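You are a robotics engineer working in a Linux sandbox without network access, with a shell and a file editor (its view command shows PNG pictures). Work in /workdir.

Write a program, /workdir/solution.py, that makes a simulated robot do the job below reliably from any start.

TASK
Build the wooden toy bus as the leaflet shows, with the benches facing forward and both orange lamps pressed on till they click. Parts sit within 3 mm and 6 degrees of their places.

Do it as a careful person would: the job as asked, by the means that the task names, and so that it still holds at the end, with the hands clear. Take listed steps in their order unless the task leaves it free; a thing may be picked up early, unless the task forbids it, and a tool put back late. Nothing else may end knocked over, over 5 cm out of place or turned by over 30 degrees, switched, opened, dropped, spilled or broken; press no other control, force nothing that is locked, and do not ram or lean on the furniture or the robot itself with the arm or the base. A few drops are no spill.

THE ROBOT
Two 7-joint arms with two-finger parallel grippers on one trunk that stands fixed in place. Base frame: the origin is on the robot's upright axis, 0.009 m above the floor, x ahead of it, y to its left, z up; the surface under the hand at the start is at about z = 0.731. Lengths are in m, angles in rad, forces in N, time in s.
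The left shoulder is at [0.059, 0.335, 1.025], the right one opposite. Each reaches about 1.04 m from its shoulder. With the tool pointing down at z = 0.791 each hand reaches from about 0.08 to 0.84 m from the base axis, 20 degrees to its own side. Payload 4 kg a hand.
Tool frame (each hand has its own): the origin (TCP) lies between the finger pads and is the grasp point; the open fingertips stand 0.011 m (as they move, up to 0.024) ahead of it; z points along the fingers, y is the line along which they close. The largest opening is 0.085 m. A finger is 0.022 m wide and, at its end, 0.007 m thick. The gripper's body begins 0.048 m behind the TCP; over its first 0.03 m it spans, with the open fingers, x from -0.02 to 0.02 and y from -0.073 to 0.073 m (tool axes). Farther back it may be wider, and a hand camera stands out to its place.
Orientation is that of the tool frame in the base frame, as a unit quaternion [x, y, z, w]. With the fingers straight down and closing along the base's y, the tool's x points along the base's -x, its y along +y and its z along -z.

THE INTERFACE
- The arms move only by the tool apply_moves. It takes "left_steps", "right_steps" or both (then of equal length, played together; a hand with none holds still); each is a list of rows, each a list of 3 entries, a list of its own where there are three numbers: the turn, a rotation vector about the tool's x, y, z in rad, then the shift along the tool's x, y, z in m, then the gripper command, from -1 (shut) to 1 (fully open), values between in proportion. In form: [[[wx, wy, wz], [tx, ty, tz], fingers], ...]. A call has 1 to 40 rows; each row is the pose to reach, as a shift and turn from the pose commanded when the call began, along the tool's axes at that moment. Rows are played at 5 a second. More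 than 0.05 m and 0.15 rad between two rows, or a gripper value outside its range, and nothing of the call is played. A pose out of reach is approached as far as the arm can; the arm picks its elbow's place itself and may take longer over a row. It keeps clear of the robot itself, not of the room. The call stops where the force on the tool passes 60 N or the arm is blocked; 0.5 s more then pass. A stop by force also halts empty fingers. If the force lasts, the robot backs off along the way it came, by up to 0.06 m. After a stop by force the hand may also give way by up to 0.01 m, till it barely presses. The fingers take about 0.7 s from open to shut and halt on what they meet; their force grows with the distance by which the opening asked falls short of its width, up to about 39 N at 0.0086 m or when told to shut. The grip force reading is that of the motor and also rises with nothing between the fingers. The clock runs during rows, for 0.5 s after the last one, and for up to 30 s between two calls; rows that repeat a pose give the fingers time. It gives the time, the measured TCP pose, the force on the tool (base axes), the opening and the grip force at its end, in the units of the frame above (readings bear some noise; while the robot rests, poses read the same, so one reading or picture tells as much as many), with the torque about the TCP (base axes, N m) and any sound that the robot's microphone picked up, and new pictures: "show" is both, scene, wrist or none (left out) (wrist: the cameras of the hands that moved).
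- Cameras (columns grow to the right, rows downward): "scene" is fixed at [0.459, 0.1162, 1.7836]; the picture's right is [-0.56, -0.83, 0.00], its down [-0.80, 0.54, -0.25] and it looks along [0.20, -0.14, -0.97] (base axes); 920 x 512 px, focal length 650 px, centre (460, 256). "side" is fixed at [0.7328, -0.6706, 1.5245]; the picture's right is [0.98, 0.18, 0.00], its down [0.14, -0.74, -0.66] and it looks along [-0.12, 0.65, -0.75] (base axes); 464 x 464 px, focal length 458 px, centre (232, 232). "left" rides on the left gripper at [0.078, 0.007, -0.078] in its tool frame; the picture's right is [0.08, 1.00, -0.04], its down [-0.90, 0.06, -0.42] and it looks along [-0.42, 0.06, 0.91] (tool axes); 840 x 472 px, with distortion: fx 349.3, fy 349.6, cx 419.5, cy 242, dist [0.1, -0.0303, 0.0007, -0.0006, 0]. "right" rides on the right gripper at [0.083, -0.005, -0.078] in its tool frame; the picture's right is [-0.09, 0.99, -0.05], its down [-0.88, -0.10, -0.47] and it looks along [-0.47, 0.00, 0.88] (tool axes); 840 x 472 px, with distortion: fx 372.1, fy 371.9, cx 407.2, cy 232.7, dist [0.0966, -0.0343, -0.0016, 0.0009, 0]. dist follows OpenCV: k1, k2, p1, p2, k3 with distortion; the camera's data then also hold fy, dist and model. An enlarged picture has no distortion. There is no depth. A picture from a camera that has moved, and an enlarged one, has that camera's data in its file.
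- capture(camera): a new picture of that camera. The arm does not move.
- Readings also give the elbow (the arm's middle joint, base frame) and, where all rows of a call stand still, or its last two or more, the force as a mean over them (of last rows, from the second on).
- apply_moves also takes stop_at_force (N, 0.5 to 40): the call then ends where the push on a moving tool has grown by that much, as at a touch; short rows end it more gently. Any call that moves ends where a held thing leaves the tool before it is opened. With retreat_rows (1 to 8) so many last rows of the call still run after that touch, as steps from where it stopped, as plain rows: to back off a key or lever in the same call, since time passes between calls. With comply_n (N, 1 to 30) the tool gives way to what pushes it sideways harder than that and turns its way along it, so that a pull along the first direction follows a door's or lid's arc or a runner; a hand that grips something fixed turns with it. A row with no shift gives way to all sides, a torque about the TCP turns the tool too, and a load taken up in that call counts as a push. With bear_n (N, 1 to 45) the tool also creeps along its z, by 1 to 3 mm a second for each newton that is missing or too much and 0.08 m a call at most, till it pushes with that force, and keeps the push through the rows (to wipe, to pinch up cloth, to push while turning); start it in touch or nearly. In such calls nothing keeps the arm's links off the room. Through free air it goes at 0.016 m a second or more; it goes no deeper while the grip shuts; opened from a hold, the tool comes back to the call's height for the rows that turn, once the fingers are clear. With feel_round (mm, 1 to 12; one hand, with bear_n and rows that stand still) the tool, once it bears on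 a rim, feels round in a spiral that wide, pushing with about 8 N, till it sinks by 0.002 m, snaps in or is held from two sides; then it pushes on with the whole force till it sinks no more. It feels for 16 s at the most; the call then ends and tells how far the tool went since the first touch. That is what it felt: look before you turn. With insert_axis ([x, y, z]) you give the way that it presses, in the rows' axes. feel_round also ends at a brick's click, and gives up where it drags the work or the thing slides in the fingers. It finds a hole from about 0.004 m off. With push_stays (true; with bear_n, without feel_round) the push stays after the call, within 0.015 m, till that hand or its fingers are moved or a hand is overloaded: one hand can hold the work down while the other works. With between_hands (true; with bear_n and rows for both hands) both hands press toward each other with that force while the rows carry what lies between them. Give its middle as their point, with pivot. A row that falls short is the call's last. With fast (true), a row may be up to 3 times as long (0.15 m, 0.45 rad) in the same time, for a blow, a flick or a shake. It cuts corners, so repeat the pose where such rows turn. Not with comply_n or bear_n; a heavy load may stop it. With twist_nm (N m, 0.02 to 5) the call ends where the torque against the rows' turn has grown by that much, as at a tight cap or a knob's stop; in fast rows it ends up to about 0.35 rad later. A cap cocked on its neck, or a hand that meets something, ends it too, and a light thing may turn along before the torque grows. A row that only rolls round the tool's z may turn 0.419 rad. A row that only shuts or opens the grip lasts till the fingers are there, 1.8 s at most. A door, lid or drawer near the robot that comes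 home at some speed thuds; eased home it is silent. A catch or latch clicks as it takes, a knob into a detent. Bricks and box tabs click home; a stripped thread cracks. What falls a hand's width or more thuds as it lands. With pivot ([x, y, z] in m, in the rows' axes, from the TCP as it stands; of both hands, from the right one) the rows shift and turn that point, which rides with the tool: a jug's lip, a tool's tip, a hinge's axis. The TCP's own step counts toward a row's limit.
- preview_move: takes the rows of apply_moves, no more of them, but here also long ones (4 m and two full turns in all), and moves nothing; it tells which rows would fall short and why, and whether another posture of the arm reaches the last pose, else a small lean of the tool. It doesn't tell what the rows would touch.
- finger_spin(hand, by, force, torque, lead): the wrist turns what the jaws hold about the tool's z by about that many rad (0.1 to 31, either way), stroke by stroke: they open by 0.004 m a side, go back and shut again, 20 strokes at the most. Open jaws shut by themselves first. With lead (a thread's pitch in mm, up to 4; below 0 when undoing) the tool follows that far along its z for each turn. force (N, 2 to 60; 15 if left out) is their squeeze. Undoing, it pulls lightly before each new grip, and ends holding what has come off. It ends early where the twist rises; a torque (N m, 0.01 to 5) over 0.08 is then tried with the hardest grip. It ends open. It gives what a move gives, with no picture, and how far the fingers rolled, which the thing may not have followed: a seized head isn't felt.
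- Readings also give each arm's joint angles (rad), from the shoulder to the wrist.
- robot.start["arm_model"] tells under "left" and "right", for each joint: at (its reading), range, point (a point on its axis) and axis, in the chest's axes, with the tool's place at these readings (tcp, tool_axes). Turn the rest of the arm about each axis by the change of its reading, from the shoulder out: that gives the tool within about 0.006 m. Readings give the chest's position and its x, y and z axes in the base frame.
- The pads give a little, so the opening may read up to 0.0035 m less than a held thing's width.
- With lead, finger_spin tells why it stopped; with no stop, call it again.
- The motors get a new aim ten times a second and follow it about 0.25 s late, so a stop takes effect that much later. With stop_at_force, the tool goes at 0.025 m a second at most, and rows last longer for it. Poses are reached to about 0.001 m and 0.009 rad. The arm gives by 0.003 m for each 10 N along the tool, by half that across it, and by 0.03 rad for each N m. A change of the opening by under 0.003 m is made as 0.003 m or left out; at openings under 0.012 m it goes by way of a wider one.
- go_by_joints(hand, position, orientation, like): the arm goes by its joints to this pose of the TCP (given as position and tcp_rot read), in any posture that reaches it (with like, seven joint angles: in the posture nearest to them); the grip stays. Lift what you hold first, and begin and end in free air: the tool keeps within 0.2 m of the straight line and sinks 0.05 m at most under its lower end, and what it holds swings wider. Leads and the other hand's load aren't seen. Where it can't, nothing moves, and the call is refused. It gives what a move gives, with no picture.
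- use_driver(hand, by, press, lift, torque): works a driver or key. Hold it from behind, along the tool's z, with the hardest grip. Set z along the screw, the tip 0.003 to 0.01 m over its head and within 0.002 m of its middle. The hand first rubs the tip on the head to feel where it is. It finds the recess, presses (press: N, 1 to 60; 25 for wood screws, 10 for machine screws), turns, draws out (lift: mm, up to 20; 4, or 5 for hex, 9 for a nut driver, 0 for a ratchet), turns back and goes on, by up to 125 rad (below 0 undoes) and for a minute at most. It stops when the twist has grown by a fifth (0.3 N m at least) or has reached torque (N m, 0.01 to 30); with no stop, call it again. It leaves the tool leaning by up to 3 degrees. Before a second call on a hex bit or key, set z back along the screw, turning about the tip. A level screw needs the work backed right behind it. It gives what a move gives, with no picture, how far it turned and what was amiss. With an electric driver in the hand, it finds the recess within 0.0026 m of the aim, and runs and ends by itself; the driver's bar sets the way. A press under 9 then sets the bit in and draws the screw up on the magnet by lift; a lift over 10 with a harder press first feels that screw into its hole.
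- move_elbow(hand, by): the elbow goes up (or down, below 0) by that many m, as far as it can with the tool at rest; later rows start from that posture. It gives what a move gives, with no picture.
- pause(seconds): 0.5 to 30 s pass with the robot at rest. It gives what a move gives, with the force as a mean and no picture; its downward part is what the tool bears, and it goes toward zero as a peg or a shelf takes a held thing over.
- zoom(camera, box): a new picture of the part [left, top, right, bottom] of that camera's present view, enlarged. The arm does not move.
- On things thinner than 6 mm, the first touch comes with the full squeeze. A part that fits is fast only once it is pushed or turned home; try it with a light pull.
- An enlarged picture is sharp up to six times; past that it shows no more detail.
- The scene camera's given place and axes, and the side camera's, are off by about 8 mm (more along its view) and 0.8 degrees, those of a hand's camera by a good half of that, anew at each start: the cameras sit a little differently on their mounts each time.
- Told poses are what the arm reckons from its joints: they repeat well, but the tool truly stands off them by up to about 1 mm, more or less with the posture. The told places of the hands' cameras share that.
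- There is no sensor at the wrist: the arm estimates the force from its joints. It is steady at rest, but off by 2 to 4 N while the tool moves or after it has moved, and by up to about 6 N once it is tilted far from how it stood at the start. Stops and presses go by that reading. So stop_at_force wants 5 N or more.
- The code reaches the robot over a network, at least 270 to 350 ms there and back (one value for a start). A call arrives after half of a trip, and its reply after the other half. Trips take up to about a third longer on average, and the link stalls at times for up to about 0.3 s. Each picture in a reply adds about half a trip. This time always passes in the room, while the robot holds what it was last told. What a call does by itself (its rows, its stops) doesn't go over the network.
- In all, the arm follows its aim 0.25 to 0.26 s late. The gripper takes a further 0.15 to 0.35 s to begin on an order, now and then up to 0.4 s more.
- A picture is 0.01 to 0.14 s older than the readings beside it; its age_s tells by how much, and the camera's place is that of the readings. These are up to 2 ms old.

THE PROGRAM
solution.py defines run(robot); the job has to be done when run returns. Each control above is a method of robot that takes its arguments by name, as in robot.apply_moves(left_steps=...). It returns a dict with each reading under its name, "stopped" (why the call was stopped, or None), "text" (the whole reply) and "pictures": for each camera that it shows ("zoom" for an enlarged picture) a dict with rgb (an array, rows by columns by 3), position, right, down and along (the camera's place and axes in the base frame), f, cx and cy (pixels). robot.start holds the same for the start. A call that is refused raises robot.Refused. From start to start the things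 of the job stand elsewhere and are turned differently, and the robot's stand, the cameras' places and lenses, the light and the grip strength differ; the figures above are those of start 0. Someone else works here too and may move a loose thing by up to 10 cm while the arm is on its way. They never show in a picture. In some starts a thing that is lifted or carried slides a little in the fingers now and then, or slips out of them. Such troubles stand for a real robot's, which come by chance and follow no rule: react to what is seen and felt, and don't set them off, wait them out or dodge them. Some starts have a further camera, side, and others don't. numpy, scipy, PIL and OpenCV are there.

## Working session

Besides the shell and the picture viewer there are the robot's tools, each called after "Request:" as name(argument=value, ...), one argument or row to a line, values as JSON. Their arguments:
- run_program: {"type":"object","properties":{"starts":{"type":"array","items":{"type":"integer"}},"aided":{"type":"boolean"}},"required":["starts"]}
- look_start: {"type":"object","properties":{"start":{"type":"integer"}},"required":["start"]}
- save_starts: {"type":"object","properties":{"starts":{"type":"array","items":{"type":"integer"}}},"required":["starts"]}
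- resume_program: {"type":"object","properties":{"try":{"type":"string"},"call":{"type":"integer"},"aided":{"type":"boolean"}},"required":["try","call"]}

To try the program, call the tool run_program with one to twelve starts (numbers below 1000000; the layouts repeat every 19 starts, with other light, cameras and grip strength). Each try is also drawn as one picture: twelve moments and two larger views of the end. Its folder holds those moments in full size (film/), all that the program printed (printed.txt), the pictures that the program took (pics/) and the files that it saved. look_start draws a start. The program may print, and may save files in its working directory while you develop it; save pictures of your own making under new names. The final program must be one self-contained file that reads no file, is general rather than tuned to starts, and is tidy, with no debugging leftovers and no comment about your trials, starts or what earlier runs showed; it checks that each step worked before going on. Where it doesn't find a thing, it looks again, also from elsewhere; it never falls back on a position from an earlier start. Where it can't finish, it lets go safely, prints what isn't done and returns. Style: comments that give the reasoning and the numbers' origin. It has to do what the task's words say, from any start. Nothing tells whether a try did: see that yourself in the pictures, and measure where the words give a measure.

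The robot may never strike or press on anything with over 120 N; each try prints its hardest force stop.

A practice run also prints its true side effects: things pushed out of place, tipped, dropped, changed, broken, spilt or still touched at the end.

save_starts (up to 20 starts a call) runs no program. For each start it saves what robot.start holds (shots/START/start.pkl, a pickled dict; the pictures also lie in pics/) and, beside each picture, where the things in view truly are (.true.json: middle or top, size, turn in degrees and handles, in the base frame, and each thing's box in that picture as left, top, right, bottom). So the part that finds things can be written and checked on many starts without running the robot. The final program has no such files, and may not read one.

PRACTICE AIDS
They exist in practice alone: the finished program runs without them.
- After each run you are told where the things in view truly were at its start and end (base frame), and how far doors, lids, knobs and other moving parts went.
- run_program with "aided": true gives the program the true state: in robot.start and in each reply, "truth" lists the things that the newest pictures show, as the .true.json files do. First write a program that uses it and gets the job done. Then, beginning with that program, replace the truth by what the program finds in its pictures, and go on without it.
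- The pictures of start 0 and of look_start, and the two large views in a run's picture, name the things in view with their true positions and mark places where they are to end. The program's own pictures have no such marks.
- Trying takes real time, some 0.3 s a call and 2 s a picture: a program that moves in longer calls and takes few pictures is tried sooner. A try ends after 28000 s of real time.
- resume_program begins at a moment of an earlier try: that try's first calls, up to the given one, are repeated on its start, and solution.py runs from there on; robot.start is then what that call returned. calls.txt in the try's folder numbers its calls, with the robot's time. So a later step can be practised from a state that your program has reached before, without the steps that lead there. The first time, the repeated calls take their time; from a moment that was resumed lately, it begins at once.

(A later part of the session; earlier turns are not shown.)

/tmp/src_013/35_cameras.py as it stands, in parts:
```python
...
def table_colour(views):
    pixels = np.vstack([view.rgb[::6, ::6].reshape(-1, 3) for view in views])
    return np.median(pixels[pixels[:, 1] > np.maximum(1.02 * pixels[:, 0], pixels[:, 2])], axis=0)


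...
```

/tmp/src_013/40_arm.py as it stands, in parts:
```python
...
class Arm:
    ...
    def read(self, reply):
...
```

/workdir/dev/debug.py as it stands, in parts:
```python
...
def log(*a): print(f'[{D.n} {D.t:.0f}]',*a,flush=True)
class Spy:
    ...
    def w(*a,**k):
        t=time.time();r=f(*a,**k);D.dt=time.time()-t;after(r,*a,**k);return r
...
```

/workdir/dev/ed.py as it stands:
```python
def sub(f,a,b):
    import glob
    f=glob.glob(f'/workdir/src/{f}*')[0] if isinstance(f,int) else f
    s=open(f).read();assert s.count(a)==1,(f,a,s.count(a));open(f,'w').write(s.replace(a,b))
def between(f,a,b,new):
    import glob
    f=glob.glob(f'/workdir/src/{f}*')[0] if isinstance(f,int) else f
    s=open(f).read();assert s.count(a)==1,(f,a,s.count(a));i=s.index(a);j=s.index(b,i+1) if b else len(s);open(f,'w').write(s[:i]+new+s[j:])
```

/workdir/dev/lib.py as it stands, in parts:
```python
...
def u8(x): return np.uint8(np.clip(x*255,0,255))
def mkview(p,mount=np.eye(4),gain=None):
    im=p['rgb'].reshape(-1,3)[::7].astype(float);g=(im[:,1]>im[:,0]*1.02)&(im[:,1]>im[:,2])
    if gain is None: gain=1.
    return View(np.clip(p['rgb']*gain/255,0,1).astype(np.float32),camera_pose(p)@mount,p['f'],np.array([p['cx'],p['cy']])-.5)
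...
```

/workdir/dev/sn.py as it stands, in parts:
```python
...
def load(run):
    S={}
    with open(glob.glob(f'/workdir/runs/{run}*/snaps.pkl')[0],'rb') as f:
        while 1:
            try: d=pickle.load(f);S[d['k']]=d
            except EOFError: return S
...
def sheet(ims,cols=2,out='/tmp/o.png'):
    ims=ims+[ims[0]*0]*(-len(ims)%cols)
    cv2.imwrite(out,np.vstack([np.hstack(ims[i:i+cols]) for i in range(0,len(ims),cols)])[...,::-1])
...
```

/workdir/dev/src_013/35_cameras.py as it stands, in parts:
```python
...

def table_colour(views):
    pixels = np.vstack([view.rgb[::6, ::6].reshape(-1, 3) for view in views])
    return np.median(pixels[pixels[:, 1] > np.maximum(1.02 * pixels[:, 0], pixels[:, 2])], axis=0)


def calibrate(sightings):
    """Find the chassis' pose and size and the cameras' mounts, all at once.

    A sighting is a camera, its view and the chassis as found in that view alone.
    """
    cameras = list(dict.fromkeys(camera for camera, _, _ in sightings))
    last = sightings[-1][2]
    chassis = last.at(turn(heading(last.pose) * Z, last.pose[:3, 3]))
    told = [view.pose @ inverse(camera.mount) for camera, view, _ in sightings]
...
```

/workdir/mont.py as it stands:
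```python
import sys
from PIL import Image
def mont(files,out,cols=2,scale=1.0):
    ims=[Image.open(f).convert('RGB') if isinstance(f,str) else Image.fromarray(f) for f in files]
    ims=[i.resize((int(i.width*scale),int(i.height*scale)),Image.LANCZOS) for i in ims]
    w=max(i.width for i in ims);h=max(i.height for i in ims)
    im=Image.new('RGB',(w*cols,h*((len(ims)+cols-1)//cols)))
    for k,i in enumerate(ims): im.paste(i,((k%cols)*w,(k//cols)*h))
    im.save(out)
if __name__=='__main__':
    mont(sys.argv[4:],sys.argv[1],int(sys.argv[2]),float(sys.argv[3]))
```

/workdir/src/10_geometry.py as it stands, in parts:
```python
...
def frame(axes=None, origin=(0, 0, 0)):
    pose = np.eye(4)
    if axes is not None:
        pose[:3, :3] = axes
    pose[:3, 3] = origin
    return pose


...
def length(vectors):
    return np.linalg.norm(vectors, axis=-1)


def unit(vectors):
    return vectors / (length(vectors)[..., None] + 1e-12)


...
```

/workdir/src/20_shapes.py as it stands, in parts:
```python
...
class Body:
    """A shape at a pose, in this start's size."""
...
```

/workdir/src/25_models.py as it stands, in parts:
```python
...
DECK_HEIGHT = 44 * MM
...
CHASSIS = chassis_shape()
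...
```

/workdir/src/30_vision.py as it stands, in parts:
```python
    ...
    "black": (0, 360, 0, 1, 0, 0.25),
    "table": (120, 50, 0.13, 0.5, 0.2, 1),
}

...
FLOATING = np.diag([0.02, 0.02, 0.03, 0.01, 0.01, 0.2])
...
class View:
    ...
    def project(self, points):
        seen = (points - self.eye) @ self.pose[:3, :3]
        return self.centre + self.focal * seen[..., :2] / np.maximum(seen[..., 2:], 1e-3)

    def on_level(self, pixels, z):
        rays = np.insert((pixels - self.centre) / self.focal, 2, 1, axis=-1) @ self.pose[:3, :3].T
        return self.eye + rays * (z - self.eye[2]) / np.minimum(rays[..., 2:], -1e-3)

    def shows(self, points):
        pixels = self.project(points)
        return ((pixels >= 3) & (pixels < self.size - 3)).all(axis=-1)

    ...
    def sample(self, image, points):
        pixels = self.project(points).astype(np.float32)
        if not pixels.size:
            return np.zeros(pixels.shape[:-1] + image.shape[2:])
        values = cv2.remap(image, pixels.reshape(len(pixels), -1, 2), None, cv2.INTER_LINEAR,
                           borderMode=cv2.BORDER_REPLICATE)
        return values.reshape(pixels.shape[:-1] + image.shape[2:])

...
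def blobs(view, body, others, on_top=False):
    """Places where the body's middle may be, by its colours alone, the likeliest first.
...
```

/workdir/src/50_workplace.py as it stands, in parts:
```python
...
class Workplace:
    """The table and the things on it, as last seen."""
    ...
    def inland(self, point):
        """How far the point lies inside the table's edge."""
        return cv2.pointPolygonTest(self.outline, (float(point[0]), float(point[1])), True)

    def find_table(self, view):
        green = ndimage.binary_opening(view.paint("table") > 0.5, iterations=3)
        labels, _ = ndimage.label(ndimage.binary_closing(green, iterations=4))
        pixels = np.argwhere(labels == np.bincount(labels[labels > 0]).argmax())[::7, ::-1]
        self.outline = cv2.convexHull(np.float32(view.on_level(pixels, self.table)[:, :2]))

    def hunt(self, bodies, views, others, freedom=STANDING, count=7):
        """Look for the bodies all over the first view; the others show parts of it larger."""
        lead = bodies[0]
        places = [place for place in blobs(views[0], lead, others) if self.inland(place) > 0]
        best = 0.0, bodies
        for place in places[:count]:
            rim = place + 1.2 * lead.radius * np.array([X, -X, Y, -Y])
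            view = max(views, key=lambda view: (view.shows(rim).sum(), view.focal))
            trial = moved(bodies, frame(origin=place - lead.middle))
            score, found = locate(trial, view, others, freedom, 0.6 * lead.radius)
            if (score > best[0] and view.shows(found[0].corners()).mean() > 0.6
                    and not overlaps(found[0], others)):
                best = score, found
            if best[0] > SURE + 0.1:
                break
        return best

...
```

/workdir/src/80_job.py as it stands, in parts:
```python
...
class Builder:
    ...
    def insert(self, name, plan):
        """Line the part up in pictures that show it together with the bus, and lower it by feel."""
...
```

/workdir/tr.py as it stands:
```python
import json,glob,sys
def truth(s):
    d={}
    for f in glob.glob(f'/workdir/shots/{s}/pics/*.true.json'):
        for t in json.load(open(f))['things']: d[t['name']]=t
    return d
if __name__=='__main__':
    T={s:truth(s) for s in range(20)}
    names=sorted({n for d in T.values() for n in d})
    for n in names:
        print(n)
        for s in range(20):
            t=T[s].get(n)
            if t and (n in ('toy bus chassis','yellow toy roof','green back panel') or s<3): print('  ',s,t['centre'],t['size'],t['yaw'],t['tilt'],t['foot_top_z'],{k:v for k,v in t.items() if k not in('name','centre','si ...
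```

```bash
cd /workdir && ls runs/014_start1/pics | head -12 | tr '\n' ' '; cat runs/014_start1/pics/*3_zoom.json | head -c 400; cat >> dev/lib.py <<'EOF'
import json
def pic(f):
    p=json.load(open(f[:-4]+'.json'));p['rgb']=cv2.imread(f)[...,::-1];return p
EOF
cat > /tmp/a.py <<'EOF'
import sys,time;sys.path.insert(0,'/workdir/dev')
from sn import *
ims=[]
for s in(1,10,13):
    f=sorted(glob.glob(f'runs/014_start{s}/pics/*zoom*.png'))[0];v=mkview(pic(f));w=Workplace();w.find_table(v)
    level=w.table+w.scale*DECK_HEIGHT;g=Body(CHASSIS,frame(origin=level*Z),w.scale)
    B=blobs(v,g,[]);print(f,B[:2],[w.inland(b) for b in B[:2]],len(w.outline))
    sc,b=w.hunt([g],[v],[],FLOATING);print(sc)
    ims+=[cv2.resize(u8(v.rgb),(400,222))]
    print(np.median(cv2.cvtColor(v.rgb,cv2.COLOR_RGB2HSV)[200:300,50:150].reshape(-1,3),0))
sheet(ims,3)
EOF
python3 /tmp/a.py
```

```text
000_left.json 000_left.png 000_right.json 000_right.png 000_scene.json 000_scene.png 000_side.json 000_side.png 005_zoom.json 005_zoom.png 008_zoom.json 008_zoom.png {"position": [0.7876, 0.0362, 1.1154], "right": [0.3729, -0.9258, 0.0622], "down": [-0.9084, -0.3506, 0.228], "along": [-0.1892, -0.1416, -0.9717], "f": 394.0, "cx": 426.5, "cy": 224.3, "age_s": 0.04}runs/014_start1/pics/005_zoom.png [[ 0.62 -0.22  0.76]
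 [ 1.18  0.02  0.76]] [-0.019212754274603575, -0.5904116575023836] 20
0.0
[199.29   0.35   0.89]
runs/014_start10/pics/005_zoom.png [[ 0.58 -0.04  0.76]
 [ 1.05  0.27  0.76]] [-0.05726222798931169, -0.3041465415477444] 21
0.02878714835218962
[38.82  0.09  0.76]
runs/014_start13/pics/005_zoom.png [[0.6  0.12 0.76]
 [1.11 0.25 0.76]] [-0.17746516714823465, -0.12763493003943008] 23
0.06961640591139694
[73.04  0.15  0.59]
```

View /tmp/o.png

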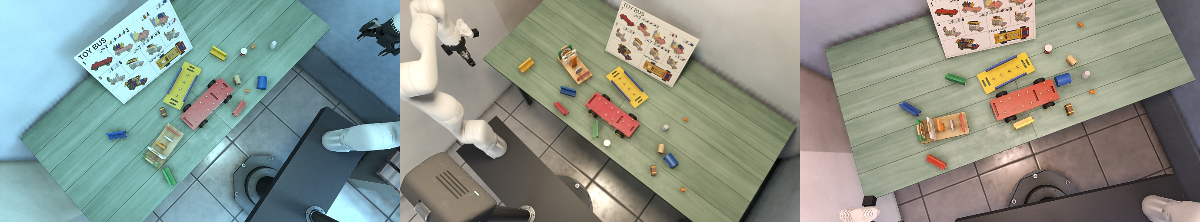

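Request:
save_starts(
  starts=[20,21,22,23,24,25,26,27,28,29,30,31,32,33,34,35,36,37,38,39],
)

```text
shots/20: start.pkl, pics/000_scene.true.json, pics/000_right.true.json, pics/000_left.true.json, pics/000_side.true.json
shots/21: start.pkl, pics/000_scene.true.json, pics/000_right.true.json, pics/000_left.true.json, pics/000_side.true.json
shots/22: start.pkl, pics/000_scene.true.json, pics/000_right.true.json, pics/000_left.true.json, pics/000_side.true.json
shots/23: start.pkl, pics/000_scene.true.json, pics/000_right.true.json, pics/000_left.true.json, pics/000_side.true.json
shots/24: start.pkl, pics/000_scene.true.json, pics/000_right.true.json, pics/000_left.true.json, pics/000_side.true.json
shots/25: start.pkl, pics/000_scene.true.json, pics/000_right.true.json, pics/000_left.true.json, pics/000_side.true.json
shots/26: start.pkl, pics/000_scene.true.json, pics/000_right.true.json, pics/000_left.true.json, pics/000_side.true.json
shots/27: start.pkl, pics/000_scene.true.json, pics/000_right.true.json, pics/000_left.true.json, pics/000_side.true.json
shots/28: start.pkl, pics/000_scene.true.json, pics/000_right.true.json, pics/000_left.true.json, pics/000_side.true.json
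shots/29: start.pkl, pics/000_scene.true.json, pics/000_right.true.json, pics/000_left.true.json, pics/000_side.true.json
shots/30: start.pkl, pics/000_scene.true.json, pics/000_right.true.json, pics/000_left.true.json, pics/000_side.true.json
shots/31: start.pkl, pics/000_scene.true.json, pics/000_right.true.json, pics/000_left.true.json, pics/000_side.true.json
shots/32: start.pkl, pics/000_scene.true.json, pics/000_right.true.json, pics/000_left.true.json, pics/000_side.true.json
shots/33: start.pkl, pics/000_scene.true.json, pics/000_right.true.json, pics/000_left.true.json, pics/000_side.true.json
shots/34: start.pkl, pics/000_scene.true.json, pics/000_right.true.json, pics/000_left.true.json, pics/000_side.true.json
shots/35: start.pkl, pics/000_scene.true.json, pics/000_right.true.json, pics/000_left.true.json, pics/000_side.true.json
shots/36: start.pkl, pics/000_scene.true.json, pics/000_right.true.json, pics/000_left.true.json, pics/000_side.true.json
shots/37: start.pkl, pics/000_scene.true.json, pics/000_right.true.json, pics/000_left.true.json, pics/000_side.true.json
shots/38: start.pkl, pics/000_scene.true.json, pics/000_right.true.json, pics/000_left.true.json, pics/000_side.true.json
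shots/39: start.pkl, pics/000_scene.true.json, pics/000_right.true.json, pics/000_left.true.json, pics/000_side.true.json
```

Request:
save_starts(
  starts=[40,41,42,43,44,45,46,47,48,49,50,51,52,53,54,55,56,57,58,59],
)

```text
shots/40: start.pkl, pics/000_scene.true.json, pics/000_right.true.json, pics/000_left.true.json, pics/000_side.true.json
shots/41: start.pkl, pics/000_scene.true.json, pics/000_right.true.json, pics/000_left.true.json, pics/000_side.true.json
shots/42: start.pkl, pics/000_scene.true.json, pics/000_right.true.json, pics/000_left.true.json, pics/000_side.true.json
shots/43: start.pkl, pics/000_scene.true.json, pics/000_right.true.json, pics/000_left.true.json, pics/000_side.true.json
shots/44: start.pkl, pics/000_scene.true.json, pics/000_right.true.json, pics/000_left.true.json, pics/000_side.true.json
shots/45: start.pkl, pics/000_scene.true.json, pics/000_right.true.json, pics/000_left.true.json, pics/000_side.true.json
shots/46: start.pkl, pics/000_scene.true.json, pics/000_right.true.json, pics/000_left.true.json, pics/000_side.true.json
shots/47: start.pkl, pics/000_scene.true.json, pics/000_right.true.json, pics/000_left.true.json, pics/000_side.true.json
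shots/48: start.pkl, pics/000_scene.true.json, pics/000_right.true.json, pics/000_left.true.json, pics/000_side.true.json
shots/49: start.pkl, pics/000_scene.true.json, pics/000_right.true.json, pics/000_left.true.json, pics/000_side.true.json
shots/50: start.pkl, pics/000_scene.true.json, pics/000_right.true.json, pics/000_left.true.json, pics/000_side.true.json
shots/51: start.pkl, pics/000_scene.true.json, pics/000_right.true.json, pics/000_left.true.json, pics/000_side.true.json
shots/52: start.pkl, pics/000_scene.true.json, pics/000_right.true.json, pics/000_left.true.json, pics/000_side.true.json
shots/53: start.pkl, pics/000_scene.true.json, pics/000_right.true.json, pics/000_left.true.json, pics/000_side.true.json
shots/54: start.pkl, pics/000_scene.true.json, pics/000_right.true.json, pics/000_left.true.json, pics/000_side.true.json
shots/55: start.pkl, pics/000_scene.true.json, pics/000_right.true.json, pics/000_left.true.json, pics/000_side.true.json
shots/56: start.pkl, pics/000_scene.true.json, pics/000_right.true.json, pics/000_left.true.json, pics/000_side.true.json
shots/57: start.pkl, pics/000_scene.true.json, pics/000_right.true.json, pics/000_left.true.json, pics/000_side.true.json
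shots/58: start.pkl, pics/000_scene.true.json, pics/000_right.true.json, pics/000_left.true.json, pics/000_side.true.json
shots/59: start.pkl, pics/000_scene.true.json, pics/000_right.true.json, pics/000_left.true.json, pics/000_side.true.json
```

```bash
cd /workdir && cat > /tmp/e.py <<'EOF'
exec(open('dev/ed.py').read())
between(35,'def table_colour','def calibrate','')
sub(30,'''    "table": (120, 50, 0.13, 0.5, 0.2, 1),
''','')
between(50,'    def find_table','    def hunt','''    def table_colour(self, views):
        """The table's colour in the pictures: it is most of the greener half of what lies ahead."""
        grid = np.array(list(itertools.product(np.arange(0.4, 0.9, 0.01), np.arange(-0.7, 0.7, 0.01), [self.table])))
        colours = unit(np.vstack([view.sample(view.rgb, grid[view.shows(grid)]) for view in views]) + 0.01)
        greenness = np.log(colours) @ (-1, 2, -1)
        return np.median(colours[greenness >= np.median(greenness)], axis=0)

    def find_table(self, view):
        """The table's outline. Its colour lies 0.1 from grey, whatever the camera's cast."""
        tint = unit(cv2.blur(view.rgb, (5, 5)) / self.table_colour([view]))
        green = ndimage.binary_opening(length(tint - unit(np.ones(3))) < 0.06, iterations=3)
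        labels, _ = ndimage.label(ndimage.binary_closing(green, iterations=4))
        pixels = np.argwhere(labels == np.bincount(labels[labels > 0]).argmax())[::7, ::-1]
        self.outline = cv2.convexHull(np.float32(view.on_level(pixels, self.table)[:, :2]))

''')
EOF
python3 /tmp/e.py; cat > /tmp/a.py <<'EOF'
import sys,time;sys.path.insert(0,'/workdir/dev')
from sn import *
ims=[];C=[];H=[]
for s in range(60):
    st=pickle.load(open(f'shots/{s}/start.pkl','rb'));v=mkview(st['pictures']['scene']);w=Workplace();w.find_table(v);C.append(w.table_colour([v]));H.append(w.table_colour([mkview(st['pictures']['right'])]))
    im=u8(v.rgb);cv2.polylines(im,[np.int32(v.project(np.insert(w.outline[:,0],2,w.table,1)))],True,(255,0,0),8)
    ims.append(cv2.resize(im,(130,72),interpolation=cv2.INTER_AREA))
np.set_printoptions(precision=3)
for c in (C,H):
    c=np.array(c);print(np.median(c,0),c.min(0),c.max(0),np.percentile(np.log(c)@(-.5,1,-.5),[0,10,50,90,100]))
sheet(ims,10)
EOF
python3 /tmp/a.py
```

```text
[0.554 0.64  0.531] [0.445 0.606 0.458] [0.618 0.672 0.617] [0.084 0.107 0.166 0.225 0.254]
[0.558 0.636 0.53 ] [0.494 0.612 0.469] [0.607 0.668 0.588] [0.091 0.11  0.16  0.222 0.247]
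```

View /tmp/o.png

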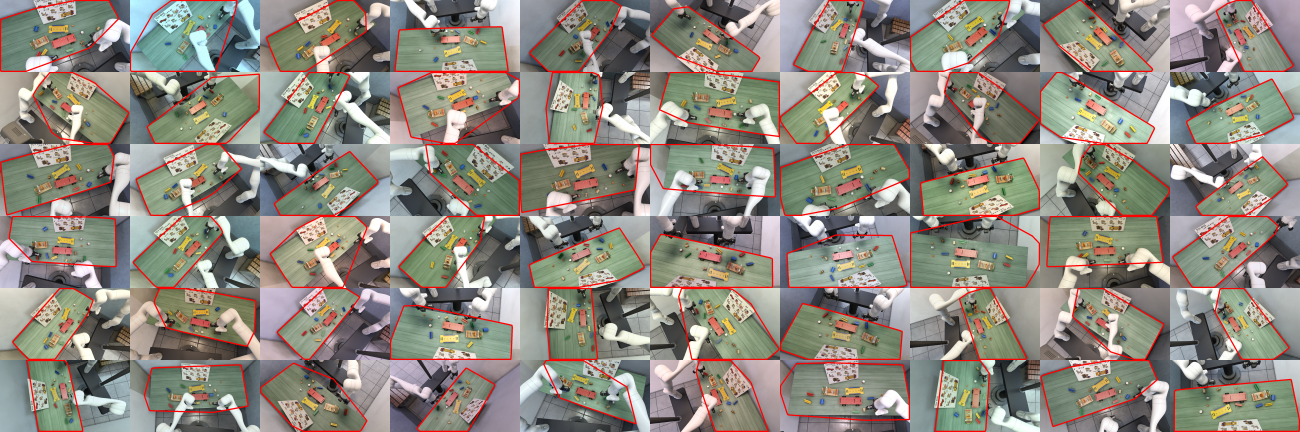

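```bash
cd /workdir && wc -l src/*.py && cat mk.sh
```

```text
   117 src/10_geometry.py
   215 src/20_shapes.py
   191 src/25_models.py
   326 src/30_vision.py
    95 src/35_cameras.py
   157 src/40_arm.py
   273 src/50_workplace.py
   251 src/60_planning.py
    95 src/70_motion.py
   385 src/80_job.py
  2105 total
#!/bin/sh
cd /workdir; if [ "$1" = final ]; then cat src/*.py > solution.py; else cat src/*.py dev/debug.py dev/hooks.py $@ > solution.py; fi; python3 -c "import ast;ast.parse(open('solution.py').read())"
```

```bash
cd /workdir && cat src/10_geometry.py src/20_shapes.py
```

```text
import collections
import functools
import itertools
import operator
import re

import cv2
import numpy as np
from scipy import ndimage
from scipy.optimize import linear_sum_assignment
from scipy.spatial import ConvexHull, cKDTree
from scipy.spatial.transform import Rotation

MM = 0.001
X, Y, Z = np.eye(3)
first = operator.itemgetter(0)


# ---------------------------------------------------------------------------
# Poses: 4 x 4 matrices that take a thing's own coordinates to its parent's.
# ---------------------------------------------------------------------------

def rotation(vector):
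    return cv2.Rodrigues(np.asarray(vector, float))[0]


def rotation_vector(matrix):
    skew = np.array([matrix[2, 1] - matrix[1, 2], matrix[0, 2] - matrix[2, 0],
                     matrix[1, 0] - matrix[0, 1]]) / 2
    cosine = (matrix[0, 0] + matrix[1, 1] + matrix[2, 2] - 1) / 2
    if cosine < -0.9:  # Near a half turn the quick formula loses the axis.
        return Rotation.from_matrix(matrix[:3, :3]).as_rotvec()
    sine = np.sqrt(skew @ skew) + 1e-12
    return skew * np.arctan2(sine, cosine) / sine


def frame(axes=None, origin=(0, 0, 0)):
    pose = np.eye(4)
    if axes is not None:
        pose[:3, :3] = axes
    pose[:3, 3] = origin
    return pose


def turn(vector, origin=(0, 0, 0)):
    return frame(rotation(vector), origin)


def inverse(pose):
    return frame(pose[:3, :3].T, -pose[:3, :3].T @ pose[:3, 3])


def apply(pose, points):
    return points @ pose[:3, :3].T + pose[:3, 3]


def shifted(pose, by):
    return frame(pose[:3, :3], pose[:3, 3] + by)


def nudged(pose, twist):
    """The pose shifted by twist[:3] and turned about its origin by twist[3:]."""
    return frame(rotation(twist[3:]) @ pose[:3, :3], pose[:3, 3] + twist[:3])


def about(centre, twist):
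    """The motion that turns by twist[3:] about a point and shifts by twist[:3]."""
    return turn(twist[3:], centre + twist[:3]) @ frame(origin=-centre)


def spun(centre, angle):
    """The motion that turns about the upright through a point."""
    return about(centre, np.array([0, 0, 0, 0, 0, angle]))


def tipped(direction):
    """The shortest turn that makes the direction point down."""
    return turn(unit(np.cross(direction, -Z) + 1e-6 * Y) * np.arccos(-direction[2]))


def twist_between(start, end):
    return np.concatenate([end[:3, 3] - start[:3, 3],
                           rotation_vector(end[:3, :3] @ start[:3, :3].T)])


def length(vectors):
    return np.linalg.norm(vectors, axis=-1)


def unit(vectors):
    return vectors / (length(vectors)[..., None] + 1e-12)


def heading(pose):
    return np.arctan2(pose[1, 0], pose[0, 0])


def straight(start, end, step=0.04, swing=0.13):
    """Poses from start (left out) to end, within a row's limits (0.05 m, 0.15 rad)."""
    twist = twist_between(start, end)
    count = int(max(length(twist[:3]) / step, length(twist[3:]) / swing)) + 1
    return [nudged(start, twist * i / count) for i in range(1, count + 1)]


def camera_pose(picture):
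    axes = np.column_stack([picture["right"], picture["down"], picture["along"]])
    return frame(Rotation.from_matrix(axes).as_matrix(), picture["position"])


class Setback(Exception):
    """A step did not work out; the caller looks again and tries anew."""


class Impasse(Exception):
    """The job cannot be finished."""


# ---------------------------------------------------------------------------
# Shapes: every thing is a few convex blocks. The same blocks give the edges
# that the cameras look for, tell what hides what, and serve as obstacles.
# ---------------------------------------------------------------------------

# How much an edge of each kind counts. In flat light, a crease may not show at all.
OUTLINE, MARK, CREASE = 1.0, 0.9, 0.3


class Block:
    """A convex solid through a stack of corner rings (mm), its edges rounded by bevel."""

    def __init__(self, colour, rings, bevel=0.0):
        rings = np.array(rings, float) * MM
        self.colour, self.bevel = colour, bevel * MM
        self.corners = rings.reshape(-1, 3)
        self.middle = self.corners.mean(axis=0)
        self.radius = length(self.corners - self.middle).max()
        index = np.arange(len(self.corners)).reshape(rings.shape[:2])
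        onward = np.roll(index, -1, axis=1)
        sides = np.stack([index[:-1], onward[:-1], onward[1:], index[1:]], axis=-1)
        self.faces = [index[0], index[-1], *sides.reshape(-1, 4)]
        normals, beside = [], {}
        for face in self.faces:
            a, b, c = self.corners[face[:3]]
            normal = np.cross(b - a, c - a) / MM ** 2
            normals.append(unit(normal * np.sign(normal @ (a - self.middle))))
            for pair in zip(face, np.roll(face, -1)):
                beside.setdefault(tuple(sorted(pair)), []).append(normals[-1])
        self.normals = np.array(normals)
        self.offsets = (self.corners @ self.normals.T).max(axis=0)
        self.edges = [(*self.corners[list(pair)], *both) for pair, both in beside.items()]

    def distance(self, points):
        """Negative inside; outside never more than the true distance."""
        return (points @ self.normals.T - self.offsets).max(axis=1)

    def hides(self, points, eye):
        rays = eye - points
        near = length(np.cross(self.middle - points, unit(rays))) < self.radius
        room = self.offsets - points[near] @ self.normals.T
        rate = rays[near] @ self.normals.T + 1e-12
        enters = np.where(rate < 0, room / rate, 0).max(axis=1, initial=0)
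        leaves = np.where(rate > 0, room / rate, 1).min(axis=1, initial=1)
        near[near] = (enters < leaves) & (leaves < 1)  # A camera's own housing hides nothing.
        return near

    def surface(self, spacing):
        """Rows of point and normal, on a grid over each face."""
        rows = []
        for face, normal in zip(self.faces, self.normals):
            corners = self.corners[face]
            along = unit(corners[1] - corners[0])
            axes = np.array([along, np.cross(normal, along)])
            flat = (corners - corners[0]) @ axes.T
            grid = itertools.product(*(low + (high - low) * midpoints((high - low) / spacing)
                                       for low, high in zip(flat.min(axis=0), flat.max(axis=0))))
            points = corners[0] + np.array(list(grid)) @ axes
            rows += [(point, normal) for point in points[self.distance(points) < 1e-6]]
        return rows


def midpoints(count):
    count = max(1, round(count))
    return (np.arange(count) + 0.5) / count


def oblong(long, wide, z, x=0.0, y=0.0):
    return [(x + a * long / 2, y + b * wide / 2, z) for a, b in ((1, 1), (-1, 1), (-1, -1), (1, -1))]


def circle(diameter, z, x=0.0, y=0.0):
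    angles = 2 * np.pi * midpoints(16 if diameter < 10 else 24)
    return [(x + diameter / 2 * np.cos(a), y + diameter / 2 * np.sin(a), z) for a in angles]


def box(colour, long, wide, low, high, x=0.0, y=0.0, bevel=0.0):
    return Block(colour, [oblong(long, wide, z, x, y) for z in (low, high)], bevel)


def turned(colour, profile, x=0.0, y=0.0):
    """A solid of revolution from (diameter, height) pairs."""
    return Block(colour, [circle(diameter, z, x, y) for diameter, z in profile])


def prism(colour, outline, axis, low, high, bevel=0.0):
    """An outline in the two other coordinates, drawn out along an axis."""
    return Block(colour, [np.insert(np.array(outline, float), axis, end, axis=1)
                          for end in (low, high)], bevel)


class Shape:
    """Blocks, and marks (slots, holes, print) as pairs of outline and face normal."""

    def __init__(self, blocks, marks=(), spacing=2 * MM):
        self.blocks = blocks
        self.corners = np.vstack([block.corners for block in blocks])
        self.middle = (self.corners.min(axis=0) + self.corners.max(axis=0)) / 2
        self.radius = length(self.corners - self.middle).max()

        lines = [(edge, block.bevel, block.colour) for block in blocks for edge in block.edges]
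        for outline, normal in marks:
            outline = np.array(outline) * MM
            lines += [((a, b, normal, normal), 0.0, "")
                      for a, b in zip(outline, np.roll(outline, 1, axis=0))]
        self.lines, bevels, colours = map(np.array, zip(*lines))
        shares = [midpoints(length(b - a) / spacing) for a, b, _, _ in self.lines]
        line = np.repeat(np.arange(len(lines)), [len(share) for share in shares])
        a, b, left, right = self.lines[line].transpose(1, 0, 2)
        points = a + np.concatenate(shares)[:, None] * (b - a)
        # Where two blocks join there is no edge to be seen.
        free = np.minimum(self.distance(points + MM * (0.5 * left - 0.1 * right)),
                          self.distance(points + MM * (0.5 * right - 0.1 * left))) > 0
        self.line = line[free]
        self.edges = np.stack([points, unit(b - a), left, right])[:, free]
        self.bevels, self.edge_colours = bevels[self.line], colours[self.line]

        patches = [(row, block.colour) for block in blocks for row in block.surface(2 * spacing)]
        rows, colours = map(np.array, zip(*patches))
        free = self.distance(rows[:, 0] + 0.3 * MM * rows[:, 1]) > 0
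        self.skin, self.skin_normals, self.skin_colours = rows[free, 0], rows[free, 1], colours[free]
        self.cloud = np.vstack([self.skin, self.edges[0, ::2], self.corners])

    def distance(self, points):
        return np.min([block.distance(points) for block in self.blocks], axis=0)


class Body:
    """A shape at a pose, in this start's size."""

    def __init__(self, shape, pose, scale=1.0):
        self.shape, self.pose, self.scale = shape, pose, scale
        self.middle = self.world(shape.middle)
        self.radius = scale * shape.radius

    def at(self, pose):
        return Body(self.shape, pose, self.scale)

    def centred(self, point, spin=np.eye(4)):
        """The body with its middle at the point, and turned about it."""
        return self.at(frame(spin[:3, :3], point) @ shifted(self.pose, -self.middle))

    def world(self, points):
        return apply(self.pose, self.scale * points)

    def local(self, points):
        return apply(inverse(self.pose), points) / self.scale

    def corners(self):
        return self.world(self.shape.corners)

    def cloud(self):
        return self.world(self.shape.cloud)

    def clearance(self, points):
        """How near the points come, up to 0.03 m."""
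        points = self.local(points[length(points - self.middle) < self.radius + 0.03])
        return self.scale * min(
            block.distance(points[length(points - block.middle) < block.radius + 0.03])
            .min(initial=0.03) for block in self.shape.blocks)

    def hides(self, points, eye):
        hidden = np.zeros(len(points), bool)
        near = length(np.cross(self.middle - points, unit(eye - points))) < self.radius
        if near.any():
            points, eye = self.local(points[near]), self.local(eye)
            hidden[near] = np.any([block.hides(points, eye) for block in self.shape.blocks], axis=0)
        return hidden

    def in_sight(self, points, eye, others):
        return ~np.any([body.hides(points, eye) for body in {self, *others}], axis=0)

    def may_hide(self, body, eye):
        towards, mine = body.middle - eye, self.middle - eye
        nearest = towards * np.clip(mine @ towards / (towards @ towards), 0, 1)
        return length(mine - nearest) < self.radius + body.radius

    def skin_from(self, eye, others=()):
        """Up to 300 points of the surface to be seen from the eye, and their colours."""
        shape = self.shape
        facing = (unit(self.local(eye) - shape.skin) * shape.skin_normals).sum(axis=1)
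        index = np.flatnonzero(facing > 0.3)
        index = index[(midpoints(min(300, len(index))) * len(index)).astype(int)]
        points = self.world(shape.skin[index] + 0.3 * MM * shape.skin_normals[index])
        seen = self.in_sight(points, eye, others)
        return points[seen], shape.skin_colours[index[seen]]

    def edges_from(self, eye, others=()):
        """The edge points to be seen from the eye.

        Gives their places, the outward direction across each as the eye sees it, and their weights.
        """
        shape = self.shape
        points, along, left, right = shape.edges
        sight = unit(self.local(eye) - points)
        facing = np.array([(sight * side).sum(axis=1) for side in (left, right)])
        bend = (left * right).sum(axis=1)
        outline = facing[0] * facing[1] < 0
        mark = shape.edge_colours == ""
        inner = (facing.min(axis=0) > 0.15) & (mark | (bend < 0.9))
        index = np.flatnonzero(outline | inner)
        outward = unit(left + right)
        lifted = self.world(points[index] + 0.3 * MM * outward[index])
        index = index[self.in_sight(lifted, eye, others)]
        outward, bevel = outward[index], shape.bevels[index, None]
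        across = unit(np.cross(along[index], sight[index]))
        across[(across * outward).sum(axis=1) < 0] *= -1
        core = points[index] - bevel * outward * np.sqrt(2 / (1 + bend[index, None]))
        places = core + bevel * np.where(outline[index, None], across, outward)
        weights = np.select([mark, outline], [MARK, OUTLINE], CREASE)[index]
        return self.world(places), across @ self.pose[:3, :3].T, weights


def moved(bodies, motion):
    return [body.at(motion @ body.pose) for body in bodies]
```

```bash
cd /workdir && cat src/25_models.py
```

```text
# ---------------------------------------------------------------------------
# The kit. Sizes are in mm, measured in enlarged pictures from several sides, for
# a kit whose chassis is 286 mm long; the kit at hand is scaled to what is seen.
# Each part is described as it sits on the bus: x forward, z up, and the origin
# in the face that it rests on.
# ---------------------------------------------------------------------------

def tenon(wide, root, end, colour="wood"):
    neck = end - np.sign(end - root) * 2.8
    return Block(colour, [oblong(8, wide, root), oblong(8, wide, neck), oblong(4.8, wide - 3.2, end)])


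def arch(wide, shoulder, top):
    return [(wide / 2, 0), *((wide / 2 * np.cos(a), shoulder + (top - shoulder) * np.sin(a))
                             for a in np.linspace(0, np.pi, 13)), (-wide / 2, 0)]


def on_both_faces(outline, axis, apart, z):
    """A level outline, stood up on two opposite faces at the height z."""
    upright = np.array(outline)[:, :2] + (0, z)
    return [(np.insert(upright, axis, way * apart / 2, axis=1), way * np.eye(3)[axis])
            for way in (1, -1)]


BENCH_PLACES = (-100, -60, -20, 20)  # Along the chassis, from the rear.
LAMP_PLACES = ((104, 38, 0), (104, -38, 0))
LUGGAGE_PLACES = (-63, -23, 17, 59)  # Along the roof, from the rear.
DECK_HEIGHT = 44 * MM


def chassis_shape():
    pegs = [(x, y) for x in BENCH_PLACES for y in (25, -25)]
    pegs += [(72, 0), (108, 0), *(place[:2] for place in LAMP_PLACES)]
    tyre = ((46, 49.5), (52, 52.3), (52, 62.5), (46, 65.3))
    wheels = [Block("black", [[(x + a, way * y, b - 18) for a, b, _ in circle(diameter, 0)]
                              for diameter, y in tyre]) for x in (-84, 92) for way in (1, -1)]
    return Shape([box("red", 286, 94, -20, 0, bevel=0.5), *wheels,
                  *(turned("wood", [(8, 0), (8, 7.8), (5.5, 10.2)], *at) for at in pegs)],
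                 [(oblong(8.6, wide, 0, x), Z) for x, wide in ((-132, 60.5), (50, 50.5), (130, 30.5))])


def roof_shape():
    return Shape([box("yellow", 246, 100, 0, 8, bevel=0.5),
                  *(box("blue", 157, 8, 8, 24, y=y, bevel=1.5) for y in (46, -46)),
                  *(Block("wood", [oblong(10, 10, 8, x), oblong(10, 10, 15.2, x), oblong(6.6, 6.6, 18.2, x)])
                    for x in LUGGAGE_PLACES)],
                 [(oblong(8.8, wide, 8, x), Z)
                  for x, wide in ((-110, 34.7), (-91, 40.7), (91, 40.7), (109, 30.5))])


class Part:
    """A kind of part: its shape, and how it is handled.

    turns: in how many ways, turned about z, it fits its seat and looks the same.
    depth: how far it slides onto its pegs or into its slot.
    rests: the directions in it that can point down where it lies loose, the usual one first.
    holds: where to pinch it, as point, closing axis, width, bite (how far the fingertips
        pass the point) and a cost that ranks the holds.
    """

    def __init__(self, shape, turns, depth, rests, holds):
        self.shape, self.turns, self.depth = shape, turns, depth * MM
        self.rests, self.holds = unit(np.array(rests, float)), holds

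    def alike(self, pose):
        return [pose @ turn(2 * np.pi * i / self.turns * Z) for i in range(self.turns)]

    def nearest_alike(self, pose, other):
        """Of the part's like positions at pose, the one that is turned least from the other."""
        if self.turns > 2:
            return pose @ turn(heading(inverse(pose) @ other) * Z)
        return max(self.alike(pose), key=lambda like: like[:3, 0] @ other[:3, 0])

    def lying(self, rest, level, scale):
        """The part on that side on a level surface, its middle over the origin."""
        body = Body(self.shape, tipped(rest), scale)
        return body.at(shifted(body.pose, (*-body.middle[:2], level - body.corners()[:, 2].min())))


def bench(colour):
    shape = Shape([box(colour, 28, 86, 0, 18, x=-2, bevel=0.8), box(colour, 9, 86, 18, 46, x=-11.5, bevel=2)],
                  [*on_both_faces(circle(15.5, 0), 1, 86, 9), *((circle(8.6, 0, y=y), -Z) for y in (25, -25))])
    return Part(shape, 1, 10, [-Z, -X, (28, 0, 19), X, Y, -Y],
                [((-11.5, 0, 35), X, 9, 10, 0), ((-5, 0, 14), Y, 86, 9, 1),
                 *(((-11.5, y, 34), X, 9, 11, 0.6) for y in (30, -30)),
                 *(((4, y, 9), Z, 18, 8, 0.6) for y in (0, 30, -30))])


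def panel(colour, foot, marks):
    shape = Shape([box(colour, 8, 86, 0, 80, bevel=0.8), tenon(foot, 0, -13), tenon(40, 80, 92)], marks)
    return Part(shape, 2, 13, [X], [((0, 0, 72), X, 8, 11, 0), ((0, 0, 62), Y, 86, 11, 1),
                                    ((0, 0, 86), Y, 40, 4, 1.5)])


CHASSIS = chassis_shape()
RACK = Shape([box("wood", 196, 96, 0, 20, bevel=0.5)])
RACK_PLACES = {"back panel": (-84, 0, 20), "windscreen": (-42, 0, 20), "ladder": (0, 0, 101),
               "grille": (42, 0, 20), "sign": (84, 0, 20)}  # Each slot is cut for its own part.
LEAFLET = Shape([prism("white", [(0, 0), (140, 252), (180, 0)], 1, -200, 200)], spacing=6 * MM)

LAMP = Part(Shape([turned("orange", [(16, 0), (16, 17.4), (11.3, 22.6)])],
                  [(circle(8.4, 0), -Z), (circle(11.3, 22.6), Z)], 1.2 * MM),
            24, 10, [X, -Z, Z], [((0, 0, 12), Y, 16, 7, 0), ((0, 0, 11.3), Z, 22.6, 5, 0.5)])
PARTS = {
    **{colour + " bench": bench(colour) for colour in ("red", "yellow", "blue", "green")},
    "left lamp": LAMP,
    "right lamp": LAMP,
    "bonnet": Part(Shape([prism("blue", arch(45.8, 22, 35.8), 0, -30.9, 30.9)],
                         [(circle(8.6, 0, x), -Z) for x in (18, -18)]),
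                   2, 10, [-Z, Z, Y, X],
                   [((0, 0, 21), X, 61.8, 10, 0), ((-14, 0, 16), Y, 45.8, 9, 0.2)]),
    "grille": Part(Shape([prism("silver", arch(46, 24.6, 40), 0, -4, 4, bevel=0.5), tenon(30, 0, -13)],
                         on_both_faces(oblong(38, 24.6, 0), 0, 8, 16.5)),
                   2, 13, [X], [((0, 0, 18), Y, 46, 11, 0), ((0, 0, 29), X, 8, 8, 0)]),
    "back panel": panel("green", 60, on_both_faces(circle(66, 0), 0, 8, 40)),
    "windscreen": panel("white", 50, [mark for y in (19.8, -19.8) for mark in
                                      on_both_faces(oblong(32, 30, 0, y), 0, 8, 56.5)]),
    "roof": Part(roof_shape(), 1, 12, [-Z],
                 [((-3, 0, 13), X, 50, 3.5, 0), *(((0, y, 17), Y, 8, 7, 0.3) for y in (46, -46))]),
    "drum": Part(Shape([turned("red", [(32, 0), (32, 31)]), turned("white", [(33.2, 31), (33.2, 34.3)])],
                       [(circle(14.6, 0), -Z)]),
                 24, 10, [-Z, X, Z], [((0, 0, 22), Y, 33, 10, 0)]),
    "trunk": Part(Shape([box("brown", 22, 47.7, 0, 33.7, bevel=1.8)], [(oblong(10.6, 10.6, 0), -Z)]),
                  2, 10, [-Z, X, Y, Z],
                  [((0, 0, 23), X, 22, 10, 0), ((0, 0, 23), Y, 48, 10, 0.1), ((0, 0, 17), Z, 34, 9, 0.3)]),
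    "bale": Part(Shape([Block("straw", [oblong(27, 40, 0), oblong(28, 41.6, 7.5), oblong(28, 41.6, 23),
                                        oblong(22, 41.6, 32)]),
                        Block("straw", [oblong(22, 41.6, 32), oblong(4, 44, 39)])],
                       [(oblong(10.6, 10.6, 0), -Z)]),
                 2, 10, [-Z, X, Y],
                 [((0, 0, 18), X, 28, 9, 0.1), ((0, 0, 23), Y, 43, 10, 0)]),
    "churn": Part(Shape([turned("silver", [(30, 0), (30, 28), (18, 36)]), turned("silver", [(18, 36), (18, 41)]),
                         turned("silver", [(22, 41), (22, 45)])], [(circle(14.6, 0), -Z)]),
                  24, 10, [-Z, X, Z], [((0, 0, 20), Y, 30, 9, 0)]),
    "ladder": Part(Shape([box("orange", 8, 50, 0, 18, bevel=1), tenon(34, 0, -95, "orange")],
                         [mark for z in range(5) for mark in on_both_faces(oblong(22, 11, 0), 0, 8, -11.5 - 16 * z)]),
                   2, 95, [X], [((0, 0, 10), X, 8, 7.5, 0), ((0, 0, 10), Y, 50, 7.5, 0)]),
    "sign": Part(Shape([box("red", 8, 80, 0, 26, bevel=1), tenon(30, 0, -8)]),
                 2, 8, [X], [((0, 0, 16), X, 8, 10, 0), ((0, 0, 14), Y, 80, 10, 0.6)]),
}

# The leaflet's steps 2 to 8 in their order, each part with its seat on the chassis.
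ROOF_X, ROOF_TOP = -41, 88
SEATS = {
    **{colour + " bench": (x, 0, 0) for colour, x in zip(("green", "red", "blue", "yellow"), BENCH_PLACES)},
    "left lamp": LAMP_PLACES[0], "right lamp": LAMP_PLACES[1],
    "grille": (130, 0, 0), "bonnet": (90, 0, 0),
    "back panel": (-132, 0, 0), "windscreen": (50, 0, 0),
    "roof": (ROOF_X, 0, 80),
    **{name: (ROOF_X + x, 0, ROOF_TOP) for name, x in zip(("drum", "trunk", "bale", "churn"), LUGGAGE_PLACES)},
    "ladder": (ROOF_X - 110, 0, ROOF_TOP), "sign": (ROOF_X + 109, 0, ROOF_TOP),
}


def fingertip(opening):
    """How far the tips stand ahead of the TCP: each finger swings on a link of 57.5 mm."""
    return np.sqrt(0.0575 ** 2 - (opening / 2 - 0.0057) ** 2) - 0.033


def pads(opening_mm):
    """The two finger pads: 22 x 37.5 x 6.5 mm, their corners rounded by 5.4 mm."""
    inner, tip = opening_mm / 2, fingertip(opening_mm * MM) / MM
    half = [(11, tip - 37.5), *((5.6 + 5.4 * np.cos(a), tip - 5.4 + 5.4 * np.sin(a))
                                for a in np.linspace(0, np.pi / 2, 5))]
    outline = half + [(-x, z) for x, z in half[::-1]]
    return [prism("black", outline, 1, way * inner, way * (inner + 6.5)) for way in (1, -1)]


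@functools.cache
def hand_shape(opening_mm):
    """Fingers, body, camera and wrist in the tool frame, traced from pictures of the hand."""
    inner, tip = opening_mm / 2, fingertip(opening_mm * MM) / MM
    links = [(inner, tip - 37), (inner + 15, tip - 37), (inner + 33, tip - 45),
             (66 + opening_mm / 16, -61 - opening_mm / 3), (40, -100), (0, -80)]
    links = np.array(links)[ConvexHull(links).vertices]
    blocks = [*pads(opening_mm), box("black", 40, 50, -102, -48),
              box("black", 26, 36, -122, -83, x=-43), box("black", 44, 42, -130, -78, x=82),
              box("white", 44, 96, -170, -135, x=58), turned("white", [(76, -101), (94, -355)])]
    for way in (1, -1):
        blocks += [box("black", 15, 7.5, tip - 38, tip - 6, y=way * (inner + 10.25)),
                   prism("black", links * (way, 1), 0, -18, 18)]
    return Shape(blocks, spacing=8 * MM)


OPEN_PADS = Shape(pads(85.2), spacing=1.5 * MM)


def hand(pose, opening):
    return Body(hand_shape(round(opening / MM)), pose)
```

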